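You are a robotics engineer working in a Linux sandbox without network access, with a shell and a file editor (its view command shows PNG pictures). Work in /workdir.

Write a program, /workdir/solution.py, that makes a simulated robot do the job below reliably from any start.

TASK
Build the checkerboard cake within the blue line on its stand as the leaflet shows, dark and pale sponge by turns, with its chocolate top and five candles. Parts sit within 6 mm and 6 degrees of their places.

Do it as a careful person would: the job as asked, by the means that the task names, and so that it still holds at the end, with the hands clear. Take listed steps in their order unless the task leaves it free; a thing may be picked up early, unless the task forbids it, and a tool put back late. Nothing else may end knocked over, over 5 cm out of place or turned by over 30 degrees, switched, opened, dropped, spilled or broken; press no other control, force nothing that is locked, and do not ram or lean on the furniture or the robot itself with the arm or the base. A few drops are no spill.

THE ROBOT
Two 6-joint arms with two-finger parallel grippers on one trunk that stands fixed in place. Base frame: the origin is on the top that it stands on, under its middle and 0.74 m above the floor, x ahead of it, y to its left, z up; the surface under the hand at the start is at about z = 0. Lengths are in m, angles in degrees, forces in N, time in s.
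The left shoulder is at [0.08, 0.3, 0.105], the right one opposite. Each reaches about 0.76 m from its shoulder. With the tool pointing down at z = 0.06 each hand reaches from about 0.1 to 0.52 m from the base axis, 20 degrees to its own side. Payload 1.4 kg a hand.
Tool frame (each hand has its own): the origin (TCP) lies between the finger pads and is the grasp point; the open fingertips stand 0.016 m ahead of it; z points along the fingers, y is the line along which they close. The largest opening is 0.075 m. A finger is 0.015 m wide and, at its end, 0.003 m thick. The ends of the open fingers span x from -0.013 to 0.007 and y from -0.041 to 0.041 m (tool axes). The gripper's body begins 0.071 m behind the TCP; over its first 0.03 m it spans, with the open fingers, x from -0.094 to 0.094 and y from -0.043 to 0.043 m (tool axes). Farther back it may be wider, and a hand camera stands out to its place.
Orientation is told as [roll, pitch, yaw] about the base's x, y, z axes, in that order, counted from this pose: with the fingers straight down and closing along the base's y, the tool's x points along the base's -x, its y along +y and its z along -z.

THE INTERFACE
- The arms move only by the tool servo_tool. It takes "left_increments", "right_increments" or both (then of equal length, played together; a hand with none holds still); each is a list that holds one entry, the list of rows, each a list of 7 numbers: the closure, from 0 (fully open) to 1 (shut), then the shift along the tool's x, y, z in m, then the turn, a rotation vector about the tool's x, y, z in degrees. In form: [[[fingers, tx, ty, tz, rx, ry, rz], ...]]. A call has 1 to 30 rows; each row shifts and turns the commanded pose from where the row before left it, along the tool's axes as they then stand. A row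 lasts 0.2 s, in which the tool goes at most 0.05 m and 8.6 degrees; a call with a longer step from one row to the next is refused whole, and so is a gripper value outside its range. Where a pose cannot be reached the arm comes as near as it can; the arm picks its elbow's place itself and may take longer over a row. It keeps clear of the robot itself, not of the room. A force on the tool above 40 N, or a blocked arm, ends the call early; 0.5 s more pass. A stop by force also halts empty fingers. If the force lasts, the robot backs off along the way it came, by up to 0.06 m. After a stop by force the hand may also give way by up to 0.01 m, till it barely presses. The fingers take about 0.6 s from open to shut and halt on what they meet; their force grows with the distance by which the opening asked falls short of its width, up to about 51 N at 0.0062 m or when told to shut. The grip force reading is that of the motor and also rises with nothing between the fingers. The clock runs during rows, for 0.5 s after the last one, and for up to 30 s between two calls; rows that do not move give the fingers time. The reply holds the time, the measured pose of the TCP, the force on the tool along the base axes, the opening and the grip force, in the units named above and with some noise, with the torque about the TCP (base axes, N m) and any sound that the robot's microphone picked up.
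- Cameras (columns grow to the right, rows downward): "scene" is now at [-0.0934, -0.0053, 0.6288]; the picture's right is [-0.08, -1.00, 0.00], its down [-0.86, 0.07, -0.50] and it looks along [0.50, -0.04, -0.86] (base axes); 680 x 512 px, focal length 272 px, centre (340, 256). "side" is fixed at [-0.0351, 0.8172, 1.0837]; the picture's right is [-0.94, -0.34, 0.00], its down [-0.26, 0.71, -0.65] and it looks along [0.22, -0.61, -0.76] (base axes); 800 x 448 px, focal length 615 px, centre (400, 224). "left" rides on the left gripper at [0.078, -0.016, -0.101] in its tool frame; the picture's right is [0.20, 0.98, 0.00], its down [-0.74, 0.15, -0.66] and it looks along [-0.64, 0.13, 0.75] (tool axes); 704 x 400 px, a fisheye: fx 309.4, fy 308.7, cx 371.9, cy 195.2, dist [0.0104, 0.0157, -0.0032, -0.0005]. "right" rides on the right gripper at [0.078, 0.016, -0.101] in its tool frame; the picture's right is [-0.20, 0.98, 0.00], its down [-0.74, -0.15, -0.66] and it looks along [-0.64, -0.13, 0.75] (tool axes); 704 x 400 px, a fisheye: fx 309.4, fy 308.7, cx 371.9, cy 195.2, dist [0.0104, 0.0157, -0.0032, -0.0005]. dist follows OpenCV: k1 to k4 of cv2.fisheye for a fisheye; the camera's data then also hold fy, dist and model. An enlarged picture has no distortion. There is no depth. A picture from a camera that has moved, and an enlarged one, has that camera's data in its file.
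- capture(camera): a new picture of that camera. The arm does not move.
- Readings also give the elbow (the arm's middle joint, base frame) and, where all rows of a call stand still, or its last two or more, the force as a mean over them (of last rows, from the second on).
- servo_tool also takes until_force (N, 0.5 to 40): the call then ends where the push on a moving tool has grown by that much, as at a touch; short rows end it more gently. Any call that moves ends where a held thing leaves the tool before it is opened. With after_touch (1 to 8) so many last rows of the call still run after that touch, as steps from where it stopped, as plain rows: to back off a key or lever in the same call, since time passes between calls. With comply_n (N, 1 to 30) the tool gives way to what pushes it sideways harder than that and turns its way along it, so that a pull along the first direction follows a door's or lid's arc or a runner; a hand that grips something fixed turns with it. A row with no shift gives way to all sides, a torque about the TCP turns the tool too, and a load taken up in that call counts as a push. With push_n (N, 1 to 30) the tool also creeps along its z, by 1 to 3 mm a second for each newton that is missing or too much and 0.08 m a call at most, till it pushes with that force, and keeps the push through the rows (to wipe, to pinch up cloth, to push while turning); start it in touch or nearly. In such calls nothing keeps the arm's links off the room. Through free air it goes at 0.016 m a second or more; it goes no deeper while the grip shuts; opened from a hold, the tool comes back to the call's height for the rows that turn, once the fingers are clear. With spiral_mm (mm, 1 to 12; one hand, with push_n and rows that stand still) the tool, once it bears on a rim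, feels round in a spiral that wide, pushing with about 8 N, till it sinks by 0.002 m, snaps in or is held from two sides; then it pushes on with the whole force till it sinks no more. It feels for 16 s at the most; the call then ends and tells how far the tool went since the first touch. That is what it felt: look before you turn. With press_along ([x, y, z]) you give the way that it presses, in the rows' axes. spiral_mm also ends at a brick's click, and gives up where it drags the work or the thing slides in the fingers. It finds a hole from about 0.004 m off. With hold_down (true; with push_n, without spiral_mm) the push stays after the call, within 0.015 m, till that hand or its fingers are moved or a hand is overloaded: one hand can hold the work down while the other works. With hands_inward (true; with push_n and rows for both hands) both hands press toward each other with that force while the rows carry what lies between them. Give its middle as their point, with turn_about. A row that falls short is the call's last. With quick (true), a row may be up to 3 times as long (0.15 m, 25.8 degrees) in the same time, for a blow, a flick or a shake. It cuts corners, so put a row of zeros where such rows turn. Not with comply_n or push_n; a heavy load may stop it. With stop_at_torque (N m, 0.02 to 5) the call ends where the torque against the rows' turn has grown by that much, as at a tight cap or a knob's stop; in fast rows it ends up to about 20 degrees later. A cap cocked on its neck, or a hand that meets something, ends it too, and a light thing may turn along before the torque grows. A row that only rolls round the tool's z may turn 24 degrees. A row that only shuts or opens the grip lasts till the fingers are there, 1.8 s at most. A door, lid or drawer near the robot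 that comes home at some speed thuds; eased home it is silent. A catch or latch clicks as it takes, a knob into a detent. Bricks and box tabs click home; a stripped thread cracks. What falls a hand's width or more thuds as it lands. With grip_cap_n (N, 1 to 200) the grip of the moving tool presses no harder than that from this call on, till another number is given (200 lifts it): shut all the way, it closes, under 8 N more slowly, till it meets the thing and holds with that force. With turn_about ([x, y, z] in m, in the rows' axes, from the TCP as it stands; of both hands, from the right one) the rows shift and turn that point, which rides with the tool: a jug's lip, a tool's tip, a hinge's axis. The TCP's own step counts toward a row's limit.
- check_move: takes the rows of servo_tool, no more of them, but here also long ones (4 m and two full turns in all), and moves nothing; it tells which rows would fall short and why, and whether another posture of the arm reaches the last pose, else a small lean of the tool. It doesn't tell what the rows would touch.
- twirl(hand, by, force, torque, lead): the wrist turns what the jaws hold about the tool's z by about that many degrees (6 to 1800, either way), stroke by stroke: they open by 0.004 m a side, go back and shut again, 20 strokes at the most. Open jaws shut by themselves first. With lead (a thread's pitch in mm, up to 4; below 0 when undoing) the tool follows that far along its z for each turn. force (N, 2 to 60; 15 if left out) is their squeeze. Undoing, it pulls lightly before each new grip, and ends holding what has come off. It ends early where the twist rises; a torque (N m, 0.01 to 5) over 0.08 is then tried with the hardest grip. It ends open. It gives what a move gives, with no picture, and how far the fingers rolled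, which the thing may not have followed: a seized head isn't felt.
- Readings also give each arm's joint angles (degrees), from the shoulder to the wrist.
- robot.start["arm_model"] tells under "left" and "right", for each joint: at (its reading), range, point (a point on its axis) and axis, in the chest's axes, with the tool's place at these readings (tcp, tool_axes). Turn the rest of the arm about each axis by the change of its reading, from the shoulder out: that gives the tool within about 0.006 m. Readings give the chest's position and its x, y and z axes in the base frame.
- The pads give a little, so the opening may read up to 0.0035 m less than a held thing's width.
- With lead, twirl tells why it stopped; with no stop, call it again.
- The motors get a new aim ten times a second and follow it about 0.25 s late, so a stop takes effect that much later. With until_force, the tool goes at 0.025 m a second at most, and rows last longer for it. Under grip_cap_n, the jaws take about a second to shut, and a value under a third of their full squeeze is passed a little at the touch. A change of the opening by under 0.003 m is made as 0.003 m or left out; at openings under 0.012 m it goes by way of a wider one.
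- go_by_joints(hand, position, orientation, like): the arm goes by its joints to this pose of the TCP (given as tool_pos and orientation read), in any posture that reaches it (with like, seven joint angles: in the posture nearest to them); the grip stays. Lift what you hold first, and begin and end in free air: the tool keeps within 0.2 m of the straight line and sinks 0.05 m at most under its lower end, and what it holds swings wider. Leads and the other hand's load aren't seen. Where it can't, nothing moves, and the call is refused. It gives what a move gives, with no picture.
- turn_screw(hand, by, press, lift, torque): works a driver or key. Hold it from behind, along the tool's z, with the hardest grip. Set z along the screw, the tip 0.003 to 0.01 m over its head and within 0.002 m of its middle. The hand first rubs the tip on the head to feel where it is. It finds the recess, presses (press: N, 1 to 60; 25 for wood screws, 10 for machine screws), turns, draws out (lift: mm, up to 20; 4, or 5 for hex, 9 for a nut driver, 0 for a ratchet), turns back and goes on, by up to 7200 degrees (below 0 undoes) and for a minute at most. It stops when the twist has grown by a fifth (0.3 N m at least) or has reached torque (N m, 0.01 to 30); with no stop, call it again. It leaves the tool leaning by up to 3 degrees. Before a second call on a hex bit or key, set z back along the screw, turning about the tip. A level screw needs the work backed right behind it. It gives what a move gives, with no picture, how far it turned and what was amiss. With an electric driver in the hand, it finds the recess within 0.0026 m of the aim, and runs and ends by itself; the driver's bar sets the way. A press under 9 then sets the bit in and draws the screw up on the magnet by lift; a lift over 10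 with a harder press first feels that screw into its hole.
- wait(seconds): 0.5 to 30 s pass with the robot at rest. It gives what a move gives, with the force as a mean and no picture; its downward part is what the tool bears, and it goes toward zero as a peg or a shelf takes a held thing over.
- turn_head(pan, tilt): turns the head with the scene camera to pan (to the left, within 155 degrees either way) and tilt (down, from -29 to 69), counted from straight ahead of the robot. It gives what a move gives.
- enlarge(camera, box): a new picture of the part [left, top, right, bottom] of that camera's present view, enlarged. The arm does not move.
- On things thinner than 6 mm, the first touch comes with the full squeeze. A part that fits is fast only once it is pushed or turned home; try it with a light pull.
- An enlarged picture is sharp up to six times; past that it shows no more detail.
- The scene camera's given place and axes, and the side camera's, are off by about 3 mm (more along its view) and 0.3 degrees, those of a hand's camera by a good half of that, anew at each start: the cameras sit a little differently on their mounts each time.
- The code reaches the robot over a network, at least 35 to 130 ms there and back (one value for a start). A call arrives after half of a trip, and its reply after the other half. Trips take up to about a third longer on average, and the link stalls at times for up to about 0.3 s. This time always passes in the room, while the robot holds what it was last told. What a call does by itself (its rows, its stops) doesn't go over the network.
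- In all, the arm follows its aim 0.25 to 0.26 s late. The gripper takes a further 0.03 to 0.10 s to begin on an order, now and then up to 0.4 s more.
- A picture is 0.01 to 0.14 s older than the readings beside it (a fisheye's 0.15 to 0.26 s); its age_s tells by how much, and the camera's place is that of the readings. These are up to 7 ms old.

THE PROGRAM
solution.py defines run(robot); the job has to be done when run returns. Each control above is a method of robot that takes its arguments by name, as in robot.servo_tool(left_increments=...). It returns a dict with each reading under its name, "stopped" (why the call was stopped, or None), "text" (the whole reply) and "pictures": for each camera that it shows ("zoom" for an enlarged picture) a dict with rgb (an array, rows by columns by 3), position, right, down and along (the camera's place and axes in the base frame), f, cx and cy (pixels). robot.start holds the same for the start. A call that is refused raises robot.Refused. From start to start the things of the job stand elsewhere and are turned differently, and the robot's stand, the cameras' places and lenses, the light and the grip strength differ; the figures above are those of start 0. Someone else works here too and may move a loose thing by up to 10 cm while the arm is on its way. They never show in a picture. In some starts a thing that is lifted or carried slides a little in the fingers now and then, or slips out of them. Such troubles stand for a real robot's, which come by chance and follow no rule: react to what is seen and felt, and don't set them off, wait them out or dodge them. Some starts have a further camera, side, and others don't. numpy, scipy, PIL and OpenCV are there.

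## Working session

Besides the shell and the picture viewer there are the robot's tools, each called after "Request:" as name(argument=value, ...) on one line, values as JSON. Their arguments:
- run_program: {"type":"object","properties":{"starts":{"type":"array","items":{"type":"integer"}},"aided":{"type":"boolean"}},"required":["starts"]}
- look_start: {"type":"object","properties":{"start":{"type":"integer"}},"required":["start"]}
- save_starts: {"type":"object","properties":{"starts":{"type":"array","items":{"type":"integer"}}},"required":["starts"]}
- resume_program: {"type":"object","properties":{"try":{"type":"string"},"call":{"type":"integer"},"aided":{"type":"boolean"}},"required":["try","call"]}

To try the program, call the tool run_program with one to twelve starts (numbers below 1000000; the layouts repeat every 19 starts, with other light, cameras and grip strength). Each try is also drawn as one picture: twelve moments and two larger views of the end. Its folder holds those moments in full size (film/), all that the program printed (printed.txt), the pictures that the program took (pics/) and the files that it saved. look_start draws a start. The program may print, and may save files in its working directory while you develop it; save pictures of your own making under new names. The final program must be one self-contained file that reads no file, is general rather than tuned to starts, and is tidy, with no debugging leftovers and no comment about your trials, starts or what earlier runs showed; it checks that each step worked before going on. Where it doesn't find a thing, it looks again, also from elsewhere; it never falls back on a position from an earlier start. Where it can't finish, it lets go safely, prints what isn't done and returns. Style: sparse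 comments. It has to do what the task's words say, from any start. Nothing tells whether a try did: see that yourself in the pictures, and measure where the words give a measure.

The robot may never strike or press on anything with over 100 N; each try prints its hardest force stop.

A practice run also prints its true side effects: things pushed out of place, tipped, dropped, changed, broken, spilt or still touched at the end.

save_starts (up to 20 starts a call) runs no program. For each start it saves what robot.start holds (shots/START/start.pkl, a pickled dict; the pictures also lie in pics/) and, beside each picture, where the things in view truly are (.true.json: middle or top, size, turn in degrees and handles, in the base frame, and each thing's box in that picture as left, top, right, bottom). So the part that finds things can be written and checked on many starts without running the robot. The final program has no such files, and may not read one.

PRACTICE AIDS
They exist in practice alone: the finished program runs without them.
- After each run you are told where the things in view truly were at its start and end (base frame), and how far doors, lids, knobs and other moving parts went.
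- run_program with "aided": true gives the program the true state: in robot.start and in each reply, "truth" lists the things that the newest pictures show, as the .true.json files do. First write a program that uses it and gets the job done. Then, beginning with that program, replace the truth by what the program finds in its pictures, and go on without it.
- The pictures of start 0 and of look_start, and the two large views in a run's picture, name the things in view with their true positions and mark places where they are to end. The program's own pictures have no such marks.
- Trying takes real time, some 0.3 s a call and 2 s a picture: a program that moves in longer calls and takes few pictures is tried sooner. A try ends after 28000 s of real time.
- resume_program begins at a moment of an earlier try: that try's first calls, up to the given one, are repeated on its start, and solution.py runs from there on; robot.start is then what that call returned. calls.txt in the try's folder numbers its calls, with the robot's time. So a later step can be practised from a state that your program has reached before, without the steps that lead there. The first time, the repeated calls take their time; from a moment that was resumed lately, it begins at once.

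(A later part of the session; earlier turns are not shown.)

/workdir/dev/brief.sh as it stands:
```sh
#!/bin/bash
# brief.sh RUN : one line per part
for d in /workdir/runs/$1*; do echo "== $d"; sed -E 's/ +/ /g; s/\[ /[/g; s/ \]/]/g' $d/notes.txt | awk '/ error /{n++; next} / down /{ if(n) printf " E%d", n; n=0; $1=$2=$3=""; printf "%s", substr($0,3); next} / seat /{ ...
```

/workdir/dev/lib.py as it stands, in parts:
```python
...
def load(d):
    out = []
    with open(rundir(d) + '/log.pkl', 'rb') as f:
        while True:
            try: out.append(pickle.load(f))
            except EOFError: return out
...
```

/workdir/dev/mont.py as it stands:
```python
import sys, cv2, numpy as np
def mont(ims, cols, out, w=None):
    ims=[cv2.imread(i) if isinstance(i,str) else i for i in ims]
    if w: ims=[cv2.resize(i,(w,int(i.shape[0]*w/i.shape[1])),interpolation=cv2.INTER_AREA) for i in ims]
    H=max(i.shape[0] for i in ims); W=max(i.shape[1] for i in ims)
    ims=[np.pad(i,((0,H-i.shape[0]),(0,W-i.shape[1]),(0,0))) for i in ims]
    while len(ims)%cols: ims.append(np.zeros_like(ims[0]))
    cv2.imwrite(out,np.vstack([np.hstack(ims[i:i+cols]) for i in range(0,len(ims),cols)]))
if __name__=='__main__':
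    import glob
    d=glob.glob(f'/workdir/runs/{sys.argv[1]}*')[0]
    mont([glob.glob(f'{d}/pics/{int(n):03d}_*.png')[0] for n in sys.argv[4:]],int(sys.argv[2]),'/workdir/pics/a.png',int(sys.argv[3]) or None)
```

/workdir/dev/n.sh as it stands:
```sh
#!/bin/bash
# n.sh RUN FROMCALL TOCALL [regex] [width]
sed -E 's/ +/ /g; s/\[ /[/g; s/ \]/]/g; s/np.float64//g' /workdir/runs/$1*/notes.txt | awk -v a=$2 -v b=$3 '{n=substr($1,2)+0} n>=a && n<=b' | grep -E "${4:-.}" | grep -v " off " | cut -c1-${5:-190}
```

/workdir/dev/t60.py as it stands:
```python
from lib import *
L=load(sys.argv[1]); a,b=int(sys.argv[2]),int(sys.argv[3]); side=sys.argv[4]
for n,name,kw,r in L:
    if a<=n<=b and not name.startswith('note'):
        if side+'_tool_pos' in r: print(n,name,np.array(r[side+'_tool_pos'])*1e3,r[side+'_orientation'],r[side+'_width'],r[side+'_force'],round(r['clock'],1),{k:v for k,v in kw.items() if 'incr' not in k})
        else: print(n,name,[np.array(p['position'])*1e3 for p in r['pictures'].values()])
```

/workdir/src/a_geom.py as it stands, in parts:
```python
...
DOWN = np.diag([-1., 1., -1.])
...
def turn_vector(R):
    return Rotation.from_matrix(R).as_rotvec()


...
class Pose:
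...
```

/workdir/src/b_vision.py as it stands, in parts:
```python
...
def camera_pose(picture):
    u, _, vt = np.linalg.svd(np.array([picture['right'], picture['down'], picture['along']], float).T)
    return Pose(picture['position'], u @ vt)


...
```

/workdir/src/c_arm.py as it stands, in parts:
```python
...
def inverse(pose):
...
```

Request:
run_program(starts=[59,60,61,62,63,64,65,66,67,68,71,72], aided=true)

```text
start 59: the program ran to its end; ended at 978 s after 580 calls; force stops 0; side effects: none; picture: runs/043_start59/film.png
truly, at the start (base frame, m): cake stand middle [0.416, -0.23, 0.034], turned -90.0 degrees; chocolate sponge round middle [0.31, -0.389, 0.027], turned -90.0 degrees; small vanilla sponge ring middle [0.214, -0.625, 0.027], turned -96.0 degrees; large chocolate sponge ring middle [0.454, 0.13, 0.027], turned -90.0 degrees; vanilla sponge round middle [0.395, -0.389, 0.027], turned -90.0 degrees; small chocolate sponge ring middle [0.221, -0.487, 0.027], turned -84.0 degrees; large vanilla sponge ring middle [0.29, 0.131, 0.027], turned -90.0 degrees; chocolate sponge round middle [0.48, -0.39, 0.027], turned -90.0 degrees; small vanilla sponge ring middle [0.291, -0.029, 0.027], turned -90.0 degrees; large chocolate sponge ring middle [0.451, -0.035, 0.027], turned -90.0 degrees; chocolate cake top middle [0.44, -0.56, 0.026], turned -90.0 degrees; birthday candle middle [0.243, -0.149, 0.054], turned -90.0 degrees; birthday candle middle [0.243, -0.194, 0.054], turned -90.0 degrees; birthday candle middle [0.243, -0.239, 0.054], turned -90.0 degrees; birthday candle middle [0.243, -0.284, 0.054], turned -90.0 degrees; birthday candle middle [0.243, -0.329, 0.054], turned -90.0 degrees
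truly, at the end (base frame, m): cake stand middle [0.416, -0.23, 0.034], turned -90.0 degrees; chocolate sponge round middle [0.418, -0.23, 0.119], turned -42.0 degrees; small vanilla sponge ring middle [0.419, -0.231, 0.119], turned -10.0 degrees; large chocolate sponge ring middle [0.418, -0.23, 0.119], turned -114.0 degrees; vanilla sponge round middle [0.418, -0.232, 0.093], turned -44.0 degrees; small chocolate sponge ring middle [0.417, -0.232, 0.093], turned -22.0 degrees; large vanilla sponge ring middle [0.418, -0.231, 0.093], turned -136.0 degrees; chocolate sponge round middle [0.418, -0.23, 0.067], turned -45.0 degrees; small vanilla sponge ring middle [0.417, -0.23, 0.067], turned -126.0 degrees; large chocolate sponge ring middle [0.416, -0.23, 0.067], turned -116.0 degrees; chocolate cake top middle [0.417, -0.229, 0.144], turned -18.0 degrees; birthday candle middle [0.47, -0.229, 0.172], turned -96.0 degrees; birthday candle middle [0.432, -0.178, 0.172], turned -73.0 degrees; birthday candle middle [0.373, -0.262, 0.172], turned -61.0 degrees; birthday candle middle [0.372, -0.198, 0.172], turned -37.0 degrees; birthday candle middle [0.434, -0.281, 0.172], turned -34.0 degrees
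finished 0.6

start 60: the program ran to its end; ended at 1003 s after 580 calls; force stops 0; side effects: none; picture: runs/043_start60/film.png
truly, at the start (base frame, m): cake stand middle [0.416, -0.058, 0.034], turned -90.0 degrees; chocolate sponge round middle [0.311, -0.218, 0.027], turned -90.0 degrees; small vanilla sponge ring middle [0.223, -0.454, 0.027], turned -40.0 degrees; large chocolate sponge ring middle [0.453, 0.302, 0.027], turned -90.0 degrees; vanilla sponge round middle [0.373, -0.254, 0.027], turned 6.0 degrees; small chocolate sponge ring middle [0.276, -0.323, 0.027], turned -90.0 degrees; large vanilla sponge ring middle [0.289, 0.302, 0.027], turned -90.0 degrees; chocolate sponge round middle [0.484, -0.262, 0.027], turned -132.0 degrees; small vanilla sponge ring middle [0.291, 0.142, 0.027], turned -90.0 degrees; large chocolate sponge ring middle [0.451, 0.137, 0.027], turned -90.0 degrees; chocolate cake top middle [0.441, -0.388, 0.026], turned -90.0 degrees; birthday candle middle [0.243, 0.022, 0.054], turned -90.0 degrees; birthday candle middle [0.243, -0.023, 0.054], turned -90.0 degrees; birthday candle middle [0.243, -0.068, 0.054], turned -90.0 degrees; birthday candle middle [0.243, -0.113, 0.054], turned -90.0 degrees; birthday candle middle [0.243, -0.158, 0.054], turned -90.0 degrees
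truly, at the end (base frame, m): cake stand middle [0.416, -0.058, 0.034], turned -90.0 degrees; chocolate sponge round middle [0.418, -0.058, 0.067], turned -66.0 degrees; small vanilla sponge ring middle [0.418, -0.059, 0.067], turned 45.0 degrees; large chocolate sponge ring middle [0.416, -0.059, 0.119], turned -123.0 degrees; vanilla sponge round middle [0.419, -0.059, 0.093], turned 42.0 degrees; small chocolate sponge ring middle [0.418, -0.059, 0.093], turned -43.0 degrees; large vanilla sponge ring middle [0.417, -0.058, 0.093], turned -113.0 degrees; chocolate sponge round middle [0.416, -0.06, 0.119], turned -108.0 degrees; small vanilla sponge ring middle [0.416, -0.059, 0.119], turned -114.0 degrees; large chocolate sponge ring middle [0.417, -0.059, 0.067], turned -141.0 degrees; chocolate cake top middle [0.415, -0.058, 0.144], turned -19.0 degrees; birthday candle middle [0.469, -0.058, 0.172], turned -106.0 degrees; birthday candle middle [0.433, -0.007, 0.172], turned -70.0 degrees; birthday candle middle [0.372, -0.025, 0.172], turned -84.0 degrees; birthday candle middle [0.431, -0.109, 0.172], turned -97.0 degrees; birthday candle middle [0.371, -0.089, 0.172], turned -84.0 degrees
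finished 1.5

start 61: the program ran to its end; ended at 1529 s after 871 calls; force stops 0; side effects: none; picture: runs/043_start61/film.png
truly, at the start (base frame, m): cake stand middle [0.417, -0.07, 0.034], turned -90.0 degrees; chocolate sponge round middle [0.312, -0.23, 0.027], turned -90.0 degrees; small vanilla sponge ring middle [0.237, -0.458, 0.027], turned 94.0 degrees; large chocolate sponge ring middle [0.454, 0.29, 0.027], turned -90.0 degrees; vanilla sponge round middle [0.409, -0.287, 0.027], turned 93.0 degrees; small chocolate sponge ring middle [0.203, -0.331, 0.025], turned 67.0 degrees; large vanilla sponge ring middle [0.29, 0.29, 0.027], turned -90.0 degrees; chocolate sponge round middle [0.489, -0.249, 0.027], turned 76.0 degrees; small vanilla sponge ring middle [0.292, 0.13, 0.027], turned -90.0 degrees; large chocolate sponge ring middle [0.452, 0.125, 0.027], turned -90.0 degrees; chocolate cake top middle [0.442, -0.4, 0.026], turned -90.0 degrees; birthday candle middle [0.244, 0.01, 0.054], turned -90.0 degrees; birthday candle middle [0.244, -0.035, 0.054], turned -90.0 degrees; birthday candle middle [0.244, -0.08, 0.054], turned -90.0 degrees; birthday candle middle [0.244, -0.125, 0.054], turned -90.0 degrees; birthday candle middle [0.244, -0.17, 0.054], turned -90.0 degrees
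truly, at the end (base frame, m): cake stand middle [0.417, -0.07, 0.034], turned -90.0 degrees; chocolate sponge round middle [0.417, -0.071, 0.067], turned -52.0 degrees; small vanilla sponge ring middle [0.417, -0.071, 0.067], turned 170.0 degrees; large chocolate sponge ring middle [0.417, -0.071, 0.067], turned -125.0 degrees; vanilla sponge round middle [0.416, -0.071, 0.093], turned 140.0 degrees; small chocolate sponge ring middle [0.417, -0.07, 0.093], turned 157.0 degrees; large vanilla sponge ring middle [0.418, -0.07, 0.093], turned -151.0 degrees; chocolate sponge round middle [0.418, -0.07, 0.119], turned 99.0 degrees; small vanilla sponge ring middle [0.418, -0.07, 0.119], turned -114.0 degrees; large chocolate sponge ring middle [0.417, -0.07, 0.119], turned -102.0 degrees; chocolate cake top middle [0.417, -0.071, 0.144], turned -18.0 degrees; birthday candle middle [0.433, -0.122, 0.172], turned -85.0 degrees; birthday candle middle [0.433, -0.019, 0.172], turned -71.0 degrees; birthday candle middle [0.471, -0.071, 0.172], turned -105.0 degrees; birthday candle middle [0.373, -0.039, 0.172], turned -84.0 degrees; birthday candle middle [0.373, -0.103, 0.172], turned -72.0 degrees
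1 the pale small ring is not where it was
12 the candle cannot be lined up
12 the candle cannot be lined up
finished 1.3

start 62: the program ran to its end; ended at 1035 s after 622 calls; force stops 0; side effects: none; picture: runs/043_start62/film.png
truly, at the start (base frame, m): cake stand middle [0.417, -0.27, 0.034], turned -90.0 degrees; chocolate sponge round middle [0.312, -0.43, 0.027], turned -90.0 degrees; small vanilla sponge ring middle [0.254, -0.676, 0.027], turned -161.0 degrees; large chocolate sponge ring middle [0.454, 0.09, 0.027], turned -90.0 degrees; vanilla sponge round middle [0.397, -0.43, 0.027], turned -90.0 degrees; small chocolate sponge ring middle [0.164, -0.53, 0.013], turned 160.0 degrees; large vanilla sponge ring middle [0.29, 0.09, 0.027], turned -90.0 degrees; chocolate sponge round middle [0.482, -0.43, 0.027], turned -90.0 degrees; small vanilla sponge ring middle [0.292, -0.07, 0.027], turned -90.0 degrees; large chocolate sponge ring middle [0.452, -0.075, 0.027], turned -90.0 degrees; chocolate cake top middle [0.442, -0.6, 0.026], turned -90.0 degrees; birthday candle middle [0.244, -0.19, 0.054], turned -90.0 degrees; birthday candle middle [0.244, -0.235, 0.054], turned -90.0 degrees; birthday candle middle [0.244, -0.28, 0.054], turned -90.0 degrees; birthday candle middle [0.244, -0.325, 0.054], turned -90.0 degrees; birthday candle middle [0.244, -0.37, 0.054], turned -90.0 degrees
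truly, at the end (base frame, m): cake stand middle [0.417, -0.27, 0.034], turned -90.0 degrees; chocolate sponge round middle [0.418, -0.269, 0.067], turned -39.0 degrees; small vanilla sponge ring middle [0.418, -0.27, 0.067], turned -101.0 degrees; large chocolate sponge ring middle [0.418, -0.27, 0.119], turned -114.0 degrees; vanilla sponge round middle [0.419, -0.269, 0.093], turned -40.0 degrees; small chocolate sponge ring middle [0.419, -0.27, 0.093], turned -140.0 degrees; large vanilla sponge ring middle [0.419, -0.271, 0.093], turned -142.0 degrees; chocolate sponge round middle [0.421, -0.271, 0.119], turned -55.0 degrees; small vanilla sponge ring middle [0.42, -0.271, 0.119], turned -138.0 degrees; large chocolate sponge ring middle [0.418, -0.27, 0.067], turned -128.0 degrees; chocolate cake top middle [0.417, -0.27, 0.144], turned -18.0 degrees; birthday candle middle [0.471, -0.27, 0.172], turned -84.0 degrees; birthday candle middle [0.374, -0.239, 0.172], turned -75.0 degrees; birthday candle middle [0.374, -0.302, 0.172], turned -50.0 degrees; birthday candle middle [0.434, -0.322, 0.172], turned -15.0 degrees; birthday candle middle [0.434, -0.219, 0.172], turned -13.0 degrees
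finished 0.2

start 63: the program ran to its end; ended at 959 s after 559 calls; force stops 0; side effects: none; picture: runs/043_start63/film.png
truly, at the start (base frame, m): cake stand middle [0.417, -0.27, 0.034], turned -90.0 degrees; chocolate sponge round middle [0.312, -0.43, 0.027], turned -90.0 degrees; small vanilla sponge ring middle [0.231, -0.669, 0.027], turned 16.0 degrees; large chocolate sponge ring middle [0.454, 0.09, 0.027], turned -90.0 degrees; vanilla sponge round middle [0.406, -0.485, 0.027], turned -8.0 degrees; small chocolate sponge ring middle [0.145, -0.498, 0.013], turned 104.0 degrees; large vanilla sponge ring middle [0.29, 0.09, 0.027], turned -90.0 degrees; chocolate sponge round middle [0.486, -0.462, 0.027], turned 136.0 degrees; small vanilla sponge ring middle [0.292, -0.07, 0.027], turned -90.0 degrees; large chocolate sponge ring middle [0.452, -0.075, 0.027], turned -90.0 degrees; chocolate cake top middle [0.442, -0.6, 0.026], turned -90.0 degrees; birthday candle middle [0.244, -0.19, 0.054], turned -90.0 degrees; birthday candle middle [0.244, -0.235, 0.054], turned -90.0 degrees; birthday candle middle [0.244, -0.28, 0.054], turned -90.0 degrees; birthday candle middle [0.244, -0.325, 0.054], turned -90.0 degrees; birthday candle middle [0.244, -0.37, 0.054], turned -90.0 degrees
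truly, at the end (base frame, m): cake stand middle [0.417, -0.27, 0.034], turned -90.0 degrees; chocolate sponge round middle [0.42, -0.271, 0.067], turned -42.0 degrees; small vanilla sponge ring middle [0.418, -0.27, 0.119], turned 89.0 degrees; large chocolate sponge ring middle [0.417, -0.27, 0.119], turned -115.0 degrees; vanilla sponge round middle [0.418, -0.271, 0.093], turned 40.0 degrees; small chocolate sponge ring middle [0.417, -0.27, 0.093], turned -172.0 degrees; large vanilla sponge ring middle [0.417, -0.27, 0.093], turned -154.0 degrees; chocolate sponge round middle [0.419, -0.27, 0.119], turned -177.0 degrees; small vanilla sponge ring middle [0.42, -0.271, 0.067], turned -126.0 degrees; large chocolate sponge ring middle [0.419, -0.271, 0.067], turned -116.0 degrees; chocolate cake top middle [0.417, -0.271, 0.144], turned -18.0 degrees; birthday candle middle [0.471, -0.27, 0.172], turned -74.0 degrees; birthday candle middle [0.433, -0.322, 0.172], turned -73.0 degrees; birthday candle middle [0.374, -0.238, 0.172], turned -49.0 degrees; birthday candle middle [0.373, -0.303, 0.172], turned -37.0 degrees; birthday candle middle [0.434, -0.219, 0.172], turned -24.0 degrees
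finished 0.9

start 64: the program ran to its end; ended at 1136 s after 631 calls; force stops 0; side effects: none; picture: runs/043_start64/film.png
truly, at the start (base frame, m): cake stand middle [0.417, -0.12, 0.034], turned -90.0 degrees; chocolate sponge round middle [0.312, -0.28, 0.027], turned -90.0 degrees; small vanilla sponge ring middle [0.19, -0.498, 0.023], turned 175.0 degrees; large chocolate sponge ring middle [0.454, 0.24, 0.027], turned -90.0 degrees; vanilla sponge round middle [0.39, -0.287, 0.027], turned 170.0 degrees; small chocolate sponge ring middle [0.19, -0.362, 0.022], turned 140.0 degrees; large vanilla sponge ring middle [0.29, 0.24, 0.027], turned -90.0 degrees; chocolate sponge round middle [0.477, -0.306, 0.027], turned 2.0 degrees; small vanilla sponge ring middle [0.292, 0.08, 0.027], turned -90.0 degrees; large chocolate sponge ring middle [0.452, 0.075, 0.027], turned -90.0 degrees; chocolate cake top middle [0.442, -0.45, 0.026], turned -90.0 degrees; birthday candle middle [0.244, -0.04, 0.054], turned -90.0 degrees; birthday candle middle [0.244, -0.085, 0.054], turned -90.0 degrees; birthday candle middle [0.244, -0.13, 0.054], turned -90.0 degrees; birthday candle middle [0.244, -0.175, 0.054], turned -90.0 degrees; birthday candle middle [0.244, -0.22, 0.054], turned -90.0 degrees
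truly, at the end (base frame, m): cake stand middle [0.417, -0.12, 0.034], turned -90.0 degrees; chocolate sponge round middle [0.419, -0.12, 0.067], turned -42.0 degrees; small vanilla sponge ring middle [0.421, -0.12, 0.119], turned -88.0 degrees; large chocolate sponge ring middle [0.42, -0.119, 0.119], turned -149.0 degrees; vanilla sponge round middle [0.416, -0.121, 0.093], turned -154.0 degrees; small chocolate sponge ring middle [0.416, -0.121, 0.093], turned -134.0 degrees; large vanilla sponge ring middle [0.416, -0.12, 0.093], turned -125.0 degrees; chocolate sponge round middle [0.421, -0.12, 0.119], turned 37.0 degrees; small vanilla sponge ring middle [0.418, -0.119, 0.067], turned -124.0 degrees; large chocolate sponge ring middle [0.417, -0.12, 0.067], turned -91.0 degrees; chocolate cake top middle [0.417, -0.12, 0.144], turned -17.0 degrees; birthday candle middle [0.434, -0.172, 0.172], turned -109.0 degrees; birthday candle middle [0.47, -0.12, 0.172], turned -106.0 degrees; birthday candle middle [0.432, -0.069, 0.172], turned -84.0 degrees; birthday candle middle [0.372, -0.089, 0.172], turned -60.0 degrees; birthday candle middle [0.373, -0.153, 0.172], turned -50.0 degrees
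6 the dark large ring has not stayed in its place
finished 1.2

start 65: the program ran to its end; ended at 1063 s after 619 calls; force stops 0; side effects: none; picture: runs/043_start65/film.png
truly, at the start (base frame, m): cake stand middle [0.415, -0.191, 0.034], turned -90.0 degrees; chocolate sponge round middle [0.31, -0.351, 0.027], turned -90.0 degrees; small vanilla sponge ring middle [0.19, -0.579, 0.023], turned -89.0 degrees; large chocolate sponge ring middle [0.452, 0.169, 0.027], turned -90.0 degrees; vanilla sponge round middle [0.389, -0.38, 0.027], turned -60.0 degrees; small chocolate sponge ring middle [0.166, -0.431, 0.02], turned 11.0 degrees; large vanilla sponge ring middle [0.288, 0.169, 0.027], turned -90.0 degrees; chocolate sponge round middle [0.467, -0.329, 0.027], turned -167.0 degrees; small vanilla sponge ring middle [0.29, 0.009, 0.027], turned -90.0 degrees; large chocolate sponge ring middle [0.45, 0.004, 0.027], turned -90.0 degrees; chocolate cake top middle [0.439, -0.521, 0.026], turned -90.0 degrees; birthday candle middle [0.242, -0.111, 0.054], turned -90.0 degrees; birthday candle middle [0.242, -0.156, 0.054], turned -90.0 degrees; birthday candle middle [0.242, -0.201, 0.054], turned -90.0 degrees; birthday candle middle [0.242, -0.246, 0.054], turned -90.0 degrees; birthday candle middle [0.242, -0.291, 0.054], turned -90.0 degrees
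truly, at the end (base frame, m): cake stand middle [0.415, -0.191, 0.034], turned -90.0 degrees; chocolate sponge round middle [0.416, -0.19, 0.067], turned -43.0 degrees; small vanilla sponge ring middle [0.416, -0.191, 0.119], turned 9.0 degrees; large chocolate sponge ring middle [0.415, -0.19, 0.119], turned -138.0 degrees; vanilla sponge round middle [0.414, -0.191, 0.093], turned -13.0 degrees; small chocolate sponge ring middle [0.414, -0.192, 0.093], turned 121.0 degrees; large vanilla sponge ring middle [0.414, -0.191, 0.093], turned -118.0 degrees; chocolate sponge round middle [0.415, -0.191, 0.119], turned -143.0 degrees; small vanilla sponge ring middle [0.417, -0.191, 0.067], turned -126.0 degrees; large chocolate sponge ring middle [0.417, -0.191, 0.067], turned -116.0 degrees; chocolate cake top middle [0.414, -0.189, 0.144], turned -18.0 degrees; birthday candle middle [0.468, -0.189, 0.172], turned -109.0 degrees; birthday candle middle [0.43, -0.138, 0.172], turned -97.0 degrees; birthday candle middle [0.431, -0.241, 0.172], turned -72.0 degrees; birthday candle middle [0.37, -0.222, 0.172], turned -49.0 degrees; birthday candle middle [0.371, -0.157, 0.172], turned -27.0 degrees
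finished 1.4

start 66: the program ran to its end; ended at 1159 s after 694 calls; force stops 0; side effects: none; picture: runs/043_start66/film.png
truly, at the start (base frame, m): cake stand middle [0.417, -0.12, 0.034], turned -90.0 degrees; chocolate sponge round middle [0.312, -0.28, 0.027], turned -90.0 degrees; small vanilla sponge ring middle [0.24, -0.515, 0.027], turned 116.0 degrees; large chocolate sponge ring middle [0.454, 0.24, 0.027], turned -90.0 degrees; vanilla sponge round middle [0.386, -0.297, 0.027], turned -128.0 degrees; small chocolate sponge ring middle [0.277, -0.385, 0.027], turned -90.0 degrees; large vanilla sponge ring middle [0.29, 0.24, 0.027], turned -90.0 degrees; chocolate sponge round middle [0.485, -0.301, 0.027], turned 21.0 degrees; small vanilla sponge ring middle [0.292, 0.08, 0.027], turned -90.0 degrees; large chocolate sponge ring middle [0.452, 0.075, 0.027], turned -90.0 degrees; chocolate cake top middle [0.442, -0.45, 0.026], turned -90.0 degrees; birthday candle middle [0.244, -0.04, 0.054], turned -90.0 degrees; birthday candle middle [0.244, -0.085, 0.054], turned -90.0 degrees; birthday candle middle [0.244, -0.13, 0.054], turned -90.0 degrees; birthday candle middle [0.244, -0.175, 0.054], turned -90.0 degrees; birthday candle middle [0.244, -0.22, 0.054], turned -90.0 degrees
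truly, at the end (base frame, m): cake stand middle [0.417, -0.12, 0.034], turned -90.0 degrees; chocolate sponge round middle [0.417, -0.119, 0.119], turned -54.0 degrees; small vanilla sponge ring middle [0.416, -0.12, 0.067], turned -169.0 degrees; large chocolate sponge ring middle [0.417, -0.12, 0.119], turned -111.0 degrees; vanilla sponge round middle [0.42, -0.119, 0.093], turned -98.0 degrees; small chocolate sponge ring middle [0.419, -0.12, 0.093], turned -42.0 degrees; large vanilla sponge ring middle [0.418, -0.12, 0.093], turned -125.0 degrees; chocolate sponge round middle [0.417, -0.12, 0.067], turned 73.0 degrees; small vanilla sponge ring middle [0.417, -0.12, 0.119], turned -126.0 degrees; large chocolate sponge ring middle [0.416, -0.12, 0.067], turned -102.0 degrees; chocolate cake top middle [0.418, -0.12, 0.144], turned -18.0 degrees; birthday candle middle [0.434, -0.171, 0.172], turned -111.0 degrees; birthday candle middle [0.472, -0.12, 0.172], turned -98.0 degrees; birthday candle middle [0.434, -0.068, 0.172], turned -87.0 degrees; birthday candle middle [0.374, -0.088, 0.172], turned -74.0 degrees; birthday candle middle [0.373, -0.151, 0.172], turned -50.0 degrees
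5 the pale round has not stayed in its place
9 the dark top has not stayed in its place
finished 0.3

start 67: the program ran to its end; ended at 1064 s after 616 calls; force stops 0; side effects: none; picture: runs/043_start67/film.png
truly, at the start (base frame, m): cake stand middle [0.417, -0.07, 0.034], turned -90.0 degrees; chocolate sponge round middle [0.312, -0.23, 0.027], turned -90.0 degrees; small vanilla sponge ring middle [0.277, -0.455, 0.027], turned -90.0 degrees; large chocolate sponge ring middle [0.454, 0.29, 0.027], turned -90.0 degrees; vanilla sponge round middle [0.382, -0.23, 0.027], turned 1.0 degrees; small chocolate sponge ring middle [0.201, -0.332, 0.025], turned 89.0 degrees; large vanilla sponge ring middle [0.29, 0.29, 0.027], turned -90.0 degrees; chocolate sponge round middle [0.479, -0.252, 0.027], turned -166.0 degrees; small vanilla sponge ring middle [0.292, 0.13, 0.027], turned -90.0 degrees; large chocolate sponge ring middle [0.452, 0.125, 0.027], turned -90.0 degrees; chocolate cake top middle [0.442, -0.4, 0.026], turned -90.0 degrees; birthday candle middle [0.244, 0.01, 0.054], turned -90.0 degrees; birthday candle middle [0.244, -0.035, 0.054], turned -90.0 degrees; birthday candle middle [0.244, -0.08, 0.054], turned -90.0 degrees; birthday candle middle [0.244, -0.125, 0.054], turned -90.0 degrees; birthday candle middle [0.244, -0.17, 0.054], turned -90.0 degrees
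truly, at the end (base frame, m): cake stand middle [0.417, -0.07, 0.034], turned -90.0 degrees; chocolate sponge round middle [0.42, -0.07, 0.067], turned -54.0 degrees; small vanilla sponge ring middle [0.419, -0.07, 0.067], turned -17.0 degrees; large chocolate sponge ring middle [0.418, -0.07, 0.119], turned -125.0 degrees; vanilla sponge round middle [0.419, -0.069, 0.093], turned 38.0 degrees; small chocolate sponge ring middle [0.418, -0.07, 0.093], turned -179.0 degrees; large vanilla sponge ring middle [0.418, -0.07, 0.093], turned -150.0 degrees; chocolate sponge round middle [0.418, -0.071, 0.119], turned -119.0 degrees; small vanilla sponge ring middle [0.418, -0.071, 0.119], turned -114.0 degrees; large chocolate sponge ring middle [0.418, -0.069, 0.067], turned -126.0 degrees; chocolate cake top middle [0.417, -0.071, 0.144], turned -17.0 degrees; birthday candle middle [0.433, -0.02, 0.172], turned -105.0 degrees; birthday candle middle [0.435, -0.122, 0.172], turned -96.0 degrees; birthday candle middle [0.471, -0.071, 0.172], turned -94.0 degrees; birthday candle middle [0.373, -0.04, 0.172], turned -73.0 degrees; birthday candle middle [0.374, -0.104, 0.172], turned -73.0 degrees
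finished 1.1

start 68: the program ran to its end; ended at 1265 s after 735 calls; force stops 0; side effects: none; picture: runs/043_start68/film.png
truly, at the start (base frame, m): cake stand middle [0.417, -0.07, 0.034], turned -90.0 degrees; chocolate sponge round middle [0.312, -0.23, 0.027], turned -90.0 degrees; small vanilla sponge ring middle [0.176, -0.435, 0.021], turned 161.0 degrees; large chocolate sponge ring middle [0.454, 0.29, 0.027], turned -90.0 degrees; vanilla sponge round middle [0.381, -0.214, 0.027], turned -26.0 degrees; small chocolate sponge ring middle [0.217, -0.297, 0.027], turned -176.0 degrees; large vanilla sponge ring middle [0.29, 0.29, 0.027], turned -90.0 degrees; chocolate sponge round middle [0.483, -0.259, 0.027], turned 140.0 degrees; small vanilla sponge ring middle [0.292, 0.13, 0.027], turned -90.0 degrees; large chocolate sponge ring middle [0.452, 0.125, 0.027], turned -90.0 degrees; chocolate cake top middle [0.442, -0.4, 0.026], turned -90.0 degrees; birthday candle middle [0.244, 0.01, 0.054], turned -90.0 degrees; birthday candle middle [0.244, -0.035, 0.054], turned -90.0 degrees; birthday candle middle [0.244, -0.08, 0.054], turned -90.0 degrees; birthday candle middle [0.244, -0.125, 0.054], turned -90.0 degrees; birthday candle middle [0.244, -0.17, 0.054], turned -90.0 degrees
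truly, at the end (base frame, m): cake stand middle [0.417, -0.07, 0.034], turned -90.0 degrees; chocolate sponge round middle [0.418, -0.07, 0.067], turned -52.0 degrees; small vanilla sponge ring middle [0.417, -0.072, 0.119], turned -80.0 degrees; large chocolate sponge ring middle [0.417, -0.071, 0.119], turned -126.0 degrees; vanilla sponge round middle [0.42, -0.069, 0.093], turned 133.0 degrees; small chocolate sponge ring middle [0.419, -0.069, 0.093], turned -104.0 degrees; large vanilla sponge ring middle [0.417, -0.07, 0.093], turned -162.0 degrees; chocolate sponge round middle [0.417, -0.072, 0.119], turned -173.0 degrees; small vanilla sponge ring middle [0.418, -0.07, 0.067], turned -112.0 degrees; large chocolate sponge ring middle [0.418, -0.069, 0.067], turned -127.0 degrees; chocolate cake top middle [0.418, -0.071, 0.144], turned -18.0 degrees; birthday candle middle [0.472, -0.071, 0.172], turned -105.0 degrees; birthday candle middle [0.374, -0.039, 0.172], turned -106.0 degrees; birthday candle middle [0.435, -0.019, 0.172], turned -93.0 degrees; birthday candle middle [0.434, -0.123, 0.172], turned -98.0 degrees; birthday candle middle [0.374, -0.103, 0.172], turned -74.0 degrees
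5 the right hand cannot reach its goal
5 the right hand cannot reach its goal
finished 0.6

start 71: the program ran to its end; ended at 1199 s after 703 calls; force stops 0; side effects: none; picture: runs/043_start71/film.png
truly, at the start (base frame, m): cake stand middle [0.417, -0.22, 0.034], turned -90.0 degrees; chocolate sponge round middle [0.312, -0.38, 0.027], turned -90.0 degrees; small vanilla sponge ring middle [0.148, -0.456, 0.013], turned 19.0 degrees; large chocolate sponge ring middle [0.454, 0.14, 0.027], turned -90.0 degrees; vanilla sponge round middle [0.395, -0.42, 0.027], turned 42.0 degrees; small chocolate sponge ring middle [0.186, -0.61, 0.022], turned 110.0 degrees; large vanilla sponge ring middle [0.29, 0.14, 0.027], turned -90.0 degrees; chocolate sponge round middle [0.48, -0.404, 0.027], turned -111.0 degrees; small vanilla sponge ring middle [0.292, -0.02, 0.027], turned -90.0 degrees; large chocolate sponge ring middle [0.452, -0.025, 0.027], turned -90.0 degrees; chocolate cake top middle [0.442, -0.55, 0.026], turned -90.0 degrees; birthday candle middle [0.244, -0.14, 0.054], turned -90.0 degrees; birthday candle middle [0.244, -0.185, 0.054], turned -90.0 degrees; birthday candle middle [0.244, -0.23, 0.054], turned -90.0 degrees; birthday candle middle [0.244, -0.275, 0.054], turned -90.0 degrees; birthday candle middle [0.244, -0.32, 0.054], turned -90.0 degrees
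truly, at the end (base frame, m): cake stand middle [0.417, -0.22, 0.034], turned -90.0 degrees; chocolate sponge round middle [0.419, -0.222, 0.119], turned -43.0 degrees; large chocolate sponge ring middle [0.418, -0.22, 0.119], turned -114.0 degrees; vanilla sponge round middle [0.418, -0.22, 0.093], turned 90.0 degrees; small chocolate sponge ring middle [0.418, -0.221, 0.093], turned -155.0 degrees; large vanilla sponge ring middle [0.418, -0.22, 0.093], turned -131.0 degrees; chocolate sponge round middle [0.419, -0.22, 0.067], turned -64.0 degrees; small vanilla sponge ring middle [0.418, -0.22, 0.067], turned -124.0 degrees; large chocolate sponge ring middle [0.417, -0.22, 0.067], turned -116.0 degrees; chocolate cake top middle [0.417, -0.22, 0.144], turned -17.0 degrees; birthday candle middle [0.471, -0.219, 0.172], turned -96.0 degrees; birthday candle middle [0.433, -0.168, 0.172], turned -72.0 degrees; birthday candle middle [0.435, -0.271, 0.172], turned -71.0 degrees; birthday candle middle [0.374, -0.252, 0.172], turned -42.0 degrees; birthday candle middle [0.373, -0.189, 0.172], turned -24.0 degrees; folded red t-shirt middle [0.229, 0.655, 0.031], turned -89.0 degrees
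9 the dark top has not stayed in its place
9 the dark top has not stayed in its place
finished 0.4

start 72: the program ran to its end; ended at 960 s after 591 calls; force stops 0; side effects: none; picture: runs/043_start72/film.png
truly, at the start (base frame, m): cake stand middle [0.417, -0.27, 0.034], turned -90.0 degrees; chocolate sponge round middle [0.312, -0.43, 0.027], turned -90.0 degrees; small vanilla sponge ring middle [0.247, -0.65, 0.027], turned -180.0 degrees; large chocolate sponge ring middle [0.454, 0.09, 0.027], turned -90.0 degrees; vanilla sponge round middle [0.397, -0.43, 0.027], turned -90.0 degrees; small chocolate sponge ring middle [0.15, -0.486, 0.013], turned 105.0 degrees; large vanilla sponge ring middle [0.29, 0.09, 0.027], turned -90.0 degrees; chocolate sponge round middle [0.481, -0.452, 0.027], turned -139.0 degrees; small vanilla sponge ring middle [0.292, -0.07, 0.027], turned -90.0 degrees; large chocolate sponge ring middle [0.452, -0.075, 0.027], turned -90.0 degrees; chocolate cake top middle [0.442, -0.6, 0.026], turned -90.0 degrees; birthday candle middle [0.244, -0.19, 0.054], turned -90.0 degrees; birthday candle middle [0.244, -0.235, 0.054], turned -90.0 degrees; birthday candle middle [0.244, -0.28, 0.054], turned -90.0 degrees; birthday candle middle [0.244, -0.325, 0.054], turned -90.0 degrees; birthday candle middle [0.244, -0.37, 0.054], turned -90.0 degrees
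truly, at the end (base frame, m): cake stand middle [0.417, -0.27, 0.034], turned -90.0 degrees; chocolate sponge round middle [0.419, -0.27, 0.119], turned -42.0 degrees; small vanilla sponge ring middle [0.419, -0.271, 0.067], turned -122.0 degrees; large chocolate sponge ring middle [0.418, -0.27, 0.119], turned -126.0 degrees; vanilla sponge round middle [0.417, -0.271, 0.093], turned -43.0 degrees; small chocolate sponge ring middle [0.416, -0.271, 0.093], turned 178.0 degrees; large vanilla sponge ring middle [0.417, -0.27, 0.093], turned -140.0 degrees; chocolate sponge round middle [0.419, -0.271, 0.067], turned -92.0 degrees; small vanilla sponge ring middle [0.418, -0.27, 0.119], turned -138.0 degrees; large chocolate sponge ring middle [0.418, -0.271, 0.067], turned -127.0 degrees; chocolate cake top middle [0.416, -0.269, 0.144], turned -18.0 degrees; birthday candle middle [0.47, -0.27, 0.172], turned -85.0 degrees; birthday candle middle [0.433, -0.218, 0.172], turned -59.0 degrees; birthday candle middle [0.373, -0.302, 0.172], turned -49.0 degrees; birthday candle middle [0.373, -0.237, 0.172], turned -23.0 degrees; birthday candle middle [0.433, -0.32, 0.172], turned -24.0 degrees
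finished 1.4
```

```bash
cd /workdir; cp -r src bak/src_2300; grep -n "TROUBLE" runs/043_start6[1468]/notes.txt runs/043_start71/notes.txt | cut -c6-120; bash dev/brief.sh 043_start71 200 | sed -n '9,16p'; bash dev/n.sh 043_start61 540 640 "PLAN|error|cross|TROUB|slid|hole|held" 175 | head -48
```

```text
043_start61/notes.txt:104:c84 p38 TROUBLE the pale small ring is not where it was
043_start61/notes.txt:786:c617 p232 TROUBLE the candle cannot be lined up
043_start61/notes.txt:879:c690 p264 TROUBLE the candle cannot be lined up
043_start64/notes.txt:380:c304 p112 TROUBLE the dark large ring has not stayed in its place
043_start66/notes.txt:290:c222 p85 TROUBLE the pale round has not stayed in its place
043_start66/notes.txt:519:c412 p152 TROUBLE the dark top has not stayed in its place
043_start68/notes.txt:383:c277 p111 TROUBLE the right hand cannot reach its goal
043_start68/notes.txt:485:c342 p134 TROUBLE the right hand cannot reach its goal
043_start71/notes.txt:487:c383 p140 TROUBLE the dark top has not stayed in its place
043_start71/notes.txt:543:c427 p155 TROUBLE the dark top has not stayed in its place
c218 p83 [803s cpu 19] pale round right 0.31 E3 [-0.2 0.6 -0.2] 1.14 16.66 | true rel [-1. 2. 19.] t3  seat 0.98 56.0 [0. 0. -0.6] 1.59 [100. 100. 100.] | true [418. -220. 93.] t0 
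c250 p94 [898s cpu 20] dark large ring right 3.38 slid? E4 [0.4 0.2 2.] 0.57 -1.0 | true rel [1. 0. -0.] t0  seat 0.98 116.0 [0.3 0.3 -1.] 0.75 [100.] | true [418. -220. 119.] t0 
c283 p106 [1019s cpu 22] pale small ring right 0.48 slid? E3 [0.2 -0. -0.8] 0.53 16.0 | true rel [1. 0. 14.] t0 [-0.3 -0.6 0.1] 0.44 1.0 | true rel [1. -1. 0.] t0  seat 0.96 89.91 [-0.1 -0.5 -0.] 1.18
c316 p117 [1123s cpu 24] dark round right 0.59 E3 [0.1 -1.3 0.4] 0.26 16.81 | true rel [2. -1. 17.] t0  seat 0.82 47.0 [-0.1 -0. 1.5] 2.26 [100. 100. 100.] | true [419. -222. 119.] t0 
c349 p128 [1218s cpu 26] dark top right 0.59 slid? E3 [-0.7 0.5 3.] 0.45 -3.0 | true rel [-3. 4. 0.5] t0  seat 0.87 159.51 [-2.7 3.4 -1.2] 0.26 [] | true [415. -217. 144.] t0 
  c383 p140 TROUBLE the dark top has not stayed in its place  seat 0.83 167.93 [-2. 2.9 -0.4] 0.34 [] | true [415. -217. 144.] t0 
c390 p143 [1349s cpu 30] dark top right 1.36 E3 [0.6 -0.2 3.] 0.5 -3.0 | true rel [0. 6. 0.5] t0  seat 0.85 148.34 [-0.5 5.4 -1.] 0.4 [] | true [417. -215. 144.] t0 
  c427 p155 TROUBLE the dark top has not stayed in its place  seat 0.82 162.32 [0.2 5.1 -0.4] 0.64 [] | true [417. -215. 144.] t0 
c541 p200 held 0.79 156.09 [0.1 -0. -0.2] [-0.5 0.1] [0.4 0.2 0.3] 7.4 None | true [434. -19. 197.] t0 miss [4.1 -1. 2.1]
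c541 p200 hole 1.0 48.0 [0.1 0.1 -0.]
c541 p200 error [0.2 0.3 2.3] 0.39 | true rel [0.3 0.5 24.8]
c544 p202 held 0.81 120.92 [-0. 0. 0.2] [-0.5 0.6] [0.4 0.2 0.3] 7.4 None | true [434. -19. 176.] t1 miss [3.5 -0.8 1.9]
c544 p202 hole 0.92 31.44 [-0. 0.1 -0.]
c547 p204 held 0.77 109.14 [0.1 -0. 0.1] [-0.4 0.4] [0.5 0.2 0.3] 7.4 None | true [433. -19. 173.] t1 miss [3.5 -1.6 1.9]
c547 p204 hole 0.88 28.93 [0. 0.1 -0.]
c551 p205 [1883s cpu 55] PLAN candle right 2.17 lean 32.0 None
c571 p215 slid? 0.87 149.35 [((0.87), 150), ((0.87), 151), ((0.88), 152), ((0.88), 149), ((0.84), 151), ((0.44), 79), ((0.2), 28)]
c571 p215 held 0.87 149.35 [-4.5 0. -5.7] [-0.4 -1.2] [0.3 0.4 0.5] 7.5 None | true [244. 9. 79.] t0 miss [1.7 4.1 3.9]
c571 p215 slid 1.18 -7.34
c574 p217 held 0.83 149.31 [0.3 -0.1 0.1] [-1.1 -0.5] [0.3 0.3 0.3] 7.5 None | true [435. -124. 210.] t1 miss [1.9 -0. 0.8]
c574 p217 hole 1.0 48.0 [-0. 0. 0.]
c574 p217 error [1.8 -2.2 14.3] 1.5 | true rel [1.3 -2.5 37.8]
c580 p219 held 0.84 149.06 [-0. 0.1 -0.1] [0.3 0.1] [0.2 0.2 0.3] 7.5 None | true [433. -122. 194.] t3 miss [0.8 0.4 1.4]
c580 p219 hole 0.88 42.29 [-0. -0.1 0.]
c582 p220 hole 0.95 40.0 [0.2 -0.1 -0.]
c582 p220 cross 0.77 61.11 gap [-0.1 -0.2 -0. -0.] step [-0.2 -0.1 0.2] parallax 28.79 None
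c582 p220 error [-2. -0.7 -1.] 0.31 | true rel [-0.7 -0.5 21.8]
c586 p222 held 0.86 156.76 [-0.1 -0. 0.] [0.3 0.5] [0.2 0.2 0.3] 7.5 None | true [434. -122. 195.] t3 miss [0.8 0.6 0.8]
c586 p222 hole 1.0 48.0 [0. -0. 0.]
c586 p222 error [-0.9 -0.4 -0.6] 0.21 | true rel [0.3 -0.5 22.8]
c590 p224 held 0.82 148.53 [-0.1 0. 0.] [0.3 0.1] [0.2 0.2 0.3] 7.5 None | true [433. -121. 194.] t3 miss [1.6 -0.9 1.7]
c590 p224 hole 0.94 44.98 [0. -0. 0.]
c590 p224 error [-1.7 0. -0.8] 0.25 | true rel [-0.7 0.5 21.8]
c596 p226 held 0.83 151.78 [0. -0. 0.1] [0.4 0.3] [0.2 0.2 0.3] 7.5 None | true [433. -123. 196.] t3 miss [1.8 1.2 1.1]
c596 p226 hole 1.0 48.0 [0. -0.1 0.]
c596 p226 error [-1. -1.2 0.4] 0.24 | true rel [-0.7 -1.5 23.8]
c602 p228 held 0.84 152.76 [-0. 0. -0.] [0.3 0.3] [0.2 0.2 0.3] 7.5 None | true [432. -121. 195.] t3 miss [2.1 0.7 1.]
c602 p228 hole 1.0 48.0 [0. -0. 0.]
c602 p228 error [-1.8 0.8 -0.5] 0.2 | true rel [-1.7 0.5 22.8]
c608 p230 held 0.8 145.88 [-0.1 -0.1 0.2] [0.4 0.4] [0.2 0.3 0.3] 7.5 None | true [432. -122. 194.] t3 miss [2.1 0. 1.7]
c608 p230 hole 0.88 42.0 [-0. -0. 0.]
c608 p230 error [-1.9 -0.7 -1.] 0.29 | true rel [-1.7 -0.5 21.8]
c614 p232 held 0.81 148.94 [0. 0. 0.] [0.4 0.4] [0.2 0.2 0.3] 7.5 None | true [432. -122. 195.] t2 miss [2.1 0.4 0.8]
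c614 p232 hole 0.93 44.71 [-0. -0.1 0.]
c614 p232 error [-1.8 -0.3 -0.7] 0.25 | true rel [-1.7 -0.5 22.8]
c617 p232 TROUBLE the candle cannot be lined up
c620 p234 held 0.87 155.88 [0. -0.1 0.1] [0.9 0.3] [0.2 0.3 0.3] 7.5 None | true [430. -201. 76.] t2 miss [4.1 1.7 1.5]
c630 p237 [2120s cpu 63] PLAN candle right 2.16 lean 32.0 None
```

```bash
cd /workdir; sed -E 's/ +/ /g; s/\[ /[/g; s/ \]/]/g' runs/043_start61/notes.txt | awk '{n=substr($1,2)+0} n>=574 && n<=608' | grep -E " off |error" | cut -c1-150; cd dev; python3 t60.py 043_start61 590 602 right | cut -c1-120
```

```text
c574 p217 error [1.8 -2.2 14.3] 1.5 | true rel [1.3 -2.5 37.8]
c575 p217 off [1.5 1.7 1.1] [0.1 0.3 -0.6 0. 0.1 0.1] [-0.3 -0.1 0.3 -0.2 0.1 0.4]
c576 p217 off [-0.8 0.3 0.3] [0.1 0.1 -0.3 0.4 -0.2 -0.] [-0.2 0. -0.1 -0.2 0.1 0.4]
c577 p217 off [-0.6 0.1 -2.9] [0.1 -0.2 0.9 -0.5 -0.3 -0.2] [-0.2 0.1 -0.2 -0. 0. 0.4]
c578 p217 off [-1.1 0.5 -1.] [0.1 -0.3 0.6 -0.3 0.1 -0.2] [-0.1 0. 0.1 -0.2 -0.1 0.3]
c582 p220 error [-2. -0.7 -1.] 0.31 | true rel [-0.7 -0.5 21.8]
c583 p220 off [-0.4 0.4 0.7] [0.1 -0.1 -0. 0. -0.1 -0.1] [-0.1 -0.1 0.4 -0.3 -0. 0.3]
c584 p220 off [-0. 0.3 -0.5] [0.1 0.3 -0.3 0.3 -0.1 -0.2] [-0. -0.1 0.4 -0.3 -0.1 0.2]
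c586 p222 error [-0.9 -0.4 -0.6] 0.21 | true rel [0.3 -0.5 22.8]
c587 p222 off [0.4 -0.3 -0.8] [-0.1 0.1 -0. 0. 0. 0.2] [-0. 0. 0.2 -0.2 -0.1 0.2]
c588 p222 off [-0. -0.1 -0.9] [-0.1 -0. 0.2 -0.2 0.2 -0.3] [-0. 0.1 0.2 -0.2 -0.1 0.3]
c590 p224 error [-1.7 0. -0.8] 0.25 | true rel [-0.7 0.5 21.8]
c591 p224 off [0.4 1.2 0.3] [0.1 0.1 -0.1 -0.1 -0.1 -0.] [-0.1 0. 0.3 -0.2 0. 0.2]
c592 p224 off [0.9 0.2 0.2] [-0.1 0.1 -0.1 -0.1 0.2 0.3] [-0. 0.1 0.3 -0.3 -0. 0.2]
c593 p224 off [-0.8 -0.3 1.2] [0. -0.2 -0. 0.1 -0.1 -0.1] [-0.1 0.1 0.2 -0.3 0.1 0.3]
c594 p224 off [-0.7 0.6 0.4] [0.1 -0.1 0.1 -0. -0.1 -0.1] [-0. 0. 0.2 -0.3 0. 0.2]
c596 p226 error [-1. -1.2 0.4] 0.24 | true rel [-0.7 -1.5 23.8]
c597 p226 off [0.9 -0.3 0.7] [-0.1 0.2 -0.4 0.2 0.1 0.2] [0. -0. 0.3 -0.3 -0. 0.2]
c598 p226 off [-0. 0.9 1.] [0. 0.1 -0.4 0.2 0.1 -0.2] [-0. 0.1 0.1 -0.2 0. 0.3]
c599 p226 off [-0.2 0.9 0.4] [0.2 0.1 -0.2 0.2 -0.1 -0.] [-0. 0.1 -0.1 -0.1 0.1 0.2]
c600 p226 off [-0.2 0.9 -0.5] [0.1 0.2 -0.1 0.1 0. -0.3] [0. 0.1 -0.2 -0.1 0. 0.2]
c602 p228 error [-1.8 0.8 -0.5] 0.2 | true rel [-1.7 0.5 22.8]
c603 p228 off [-0.3 -0.1 -1.4] [0.1 -0.1 0.4 -0.2 -0.3 0.] [0.1 0.2 -0.2 -0. 0.1 0.1]
c604 p228 off [-0.9 1. -0.4] [0.2 0.1 -0.2 0.3 -0.3 -0.4] [0.1 0.2 -0. -0.1 -0. 0.1]
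c605 p228 off [0.1 0.4 1.5] [0.1 -0.1 -0.1 -0. -0.1 0.] [0.2 0.2 -0.1 0. -0.2 -0.1]
c606 p228 off [-0.8 -0.1 -0.7] [-0. -0.1 0.2 0. 0. -0.1] [0.2 0.2 -0.2 -0. -0.2 -0.]
c608 p230 error [-1.9 -0.7 -1.] 0.29 | true rel [-1.7 -0.5 21.8]
590 enlarge [array([ 329.2, -180.7,  256.7])]
591 servo_tool [ 434.4 -129.8  203.4] [0.1, -26.7, 33.5] 0.0075 [1.1, 0.1, 1.7] 1087.1 {}
592 servo_tool [ 434.9 -130.7  203.3] [0.2, -26.7, 33.6] 0.0075 [-0.8, 0.3, -1.8] 1089.9 {}
593 servo_tool [ 433.2 -131.3  204.3] [0.1, -26.6, 33.3] 0.0075 [-1.0, -0.6, -0.9] 1092.7 {}
594 servo_tool [ 433.3 -130.4  203.5] [0.2, -26.6, 33.3] 0.0075 [-0.5, 0.1, -1.4] 1095.5 {}
595 capture [array([ 328.8, -180.4,  257.8])]
596 enlarge [array([ 328.8, -180.4,  257.8])]
597 servo_tool [ 434.  -130.1  204. ] [0.0, -26.9, 33.5] 0.0075 [-0.9, -1.1, -1.4] 1098.9 {}
598 servo_tool [ 433.1 -129.   204.3] [0.2, -26.9, 33.2] 0.0075 [0.2, 0.4, -0.3] 1101.7 {}
599 servo_tool [ 432.9 -129.   203.7] [-0.1, -26.8, 33.5] 0.0075 [0.0, 0.1, 1.3] 1104.5 {}
600 servo_tool [ 432.9 -129.   202.8] [0.2, -26.7, 33.1] 0.0075 [0.8, 0.4, 0.3] 1107.3 {}
601 capture [array([ 328. , -178.8,  256.6])]
602 enlarge [array([ 328. , -178.8,  256.6])]
```

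```bash
cd /workdir/dev; cat > t70.py <<'EOF'
from lib import *
for d in sorted(glob.glob('/workdir/runs/043*')):
    L=load(d.split('/')[-1]); M={'left':[],'right':[]}; last=None
    for n,name,kw,r in L:
        if name in('servo_tool','wait'): last=(n,r)
        if name=='capture' and last and kw['camera']!='scene' and n-last[0]==1:
            s=kw['camera']; R = Rotation.from_euler('xyz', last[1][f'{s}_orientation'], True).as_matrix() @ DOWN
            m=Pose(last[1][f'{s}_tool_pos'],R).inverse()*camera_pose(r['pictures'][s]); M[s].append(np.r_[m.p*1e3,np.degrees(turn_vector(m.R))])
    out=[]
    for s in ('right','left'):
        A=np.array(M[s])
        if len(A)>5: out+=[s[0],(A[0]-np.median(A,0))[:3],'sd',A[:,:3].std(0),'med',np.median(A,0)[:3]]
    print(d[-7:],*out)
EOF
python3 t70.py
```

```text
start59 r [-0.5   0.16  0.29] sd [0.23 0.23 0.16] med [ 78.    15.94 -99.46]
start60 r [-0.53 -0.41  0.17] sd [0.2  0.21 0.19] med [  78.25   16.13 -100.11] l [ 0.23 -0.41 -0.13] sd [0.17 0.28 0.18] med [  77.21  -16.22 -100.85]
start61 r [-1.19 -0.01  0.5 ] sd [0.28 0.19 0.18] med [ 78.5   15.83 -99.68] l [-0.5  -0.49 -0.32] sd [0.24 0.37 0.22] med [  77.09  -15.75 -100.71]
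start62 r [-0.27 -0.12 -0.14] sd [0.23 0.18 0.18] med [ 77.99  15.92 -99.98]
start63 r [-0.82  0.11  0.03] sd [0.25 0.18 0.15] med [ 78.11  15.78 -99.56]
start64 r [-0.52  0.16  0.03] sd [0.27 0.26 0.19] med [ 77.89  15.94 -99.44] l [-0.5  -0.1  -0.04] sd [0.28 0.35 0.17] med [  78.08  -15.52 -101.22]
start65 r [-0.39 -0.14  0.03] sd [0.29 0.21 0.18] med [ 79.48  16.12 -98.65] l [-0.31 -0.43 -0.19] sd [0.18 0.46 0.17] med [  77.    -16.09 -100.73]
start66 r [-0.6  -0.46  0.27] sd [0.24 0.19 0.18] med [ 78.37  15.95 -99.82] l [0.05 0.17 0.  ] sd [0.14 0.45 0.14] med [  77.07  -16.3  -100.95]
start67 r [-0.85  0.25  0.04] sd [0.27 0.22 0.16] med [ 78.03  15.94 -99.5 ] l [-0.34  0.41  0.31] sd [0.32 0.38 0.23] med [  78.25  -15.68 -101.29]
start68 r [-0.31  0.2   0.21] sd [0.24 0.21 0.16] med [ 77.97  16.22 -99.54] l [0.38 0.55 0.28] sd [0.21 0.44 0.17] med [  78.21  -16.42 -101.24]
start71 r [-0.51 -0.13  0.08] sd [0.24 0.23 0.18] med [ 78.38  16.22 -99.73]
start72 r [-0.65  0.    0.14] sd [0.22 0.17 0.18] med [  78.23   15.97 -100.01]
```

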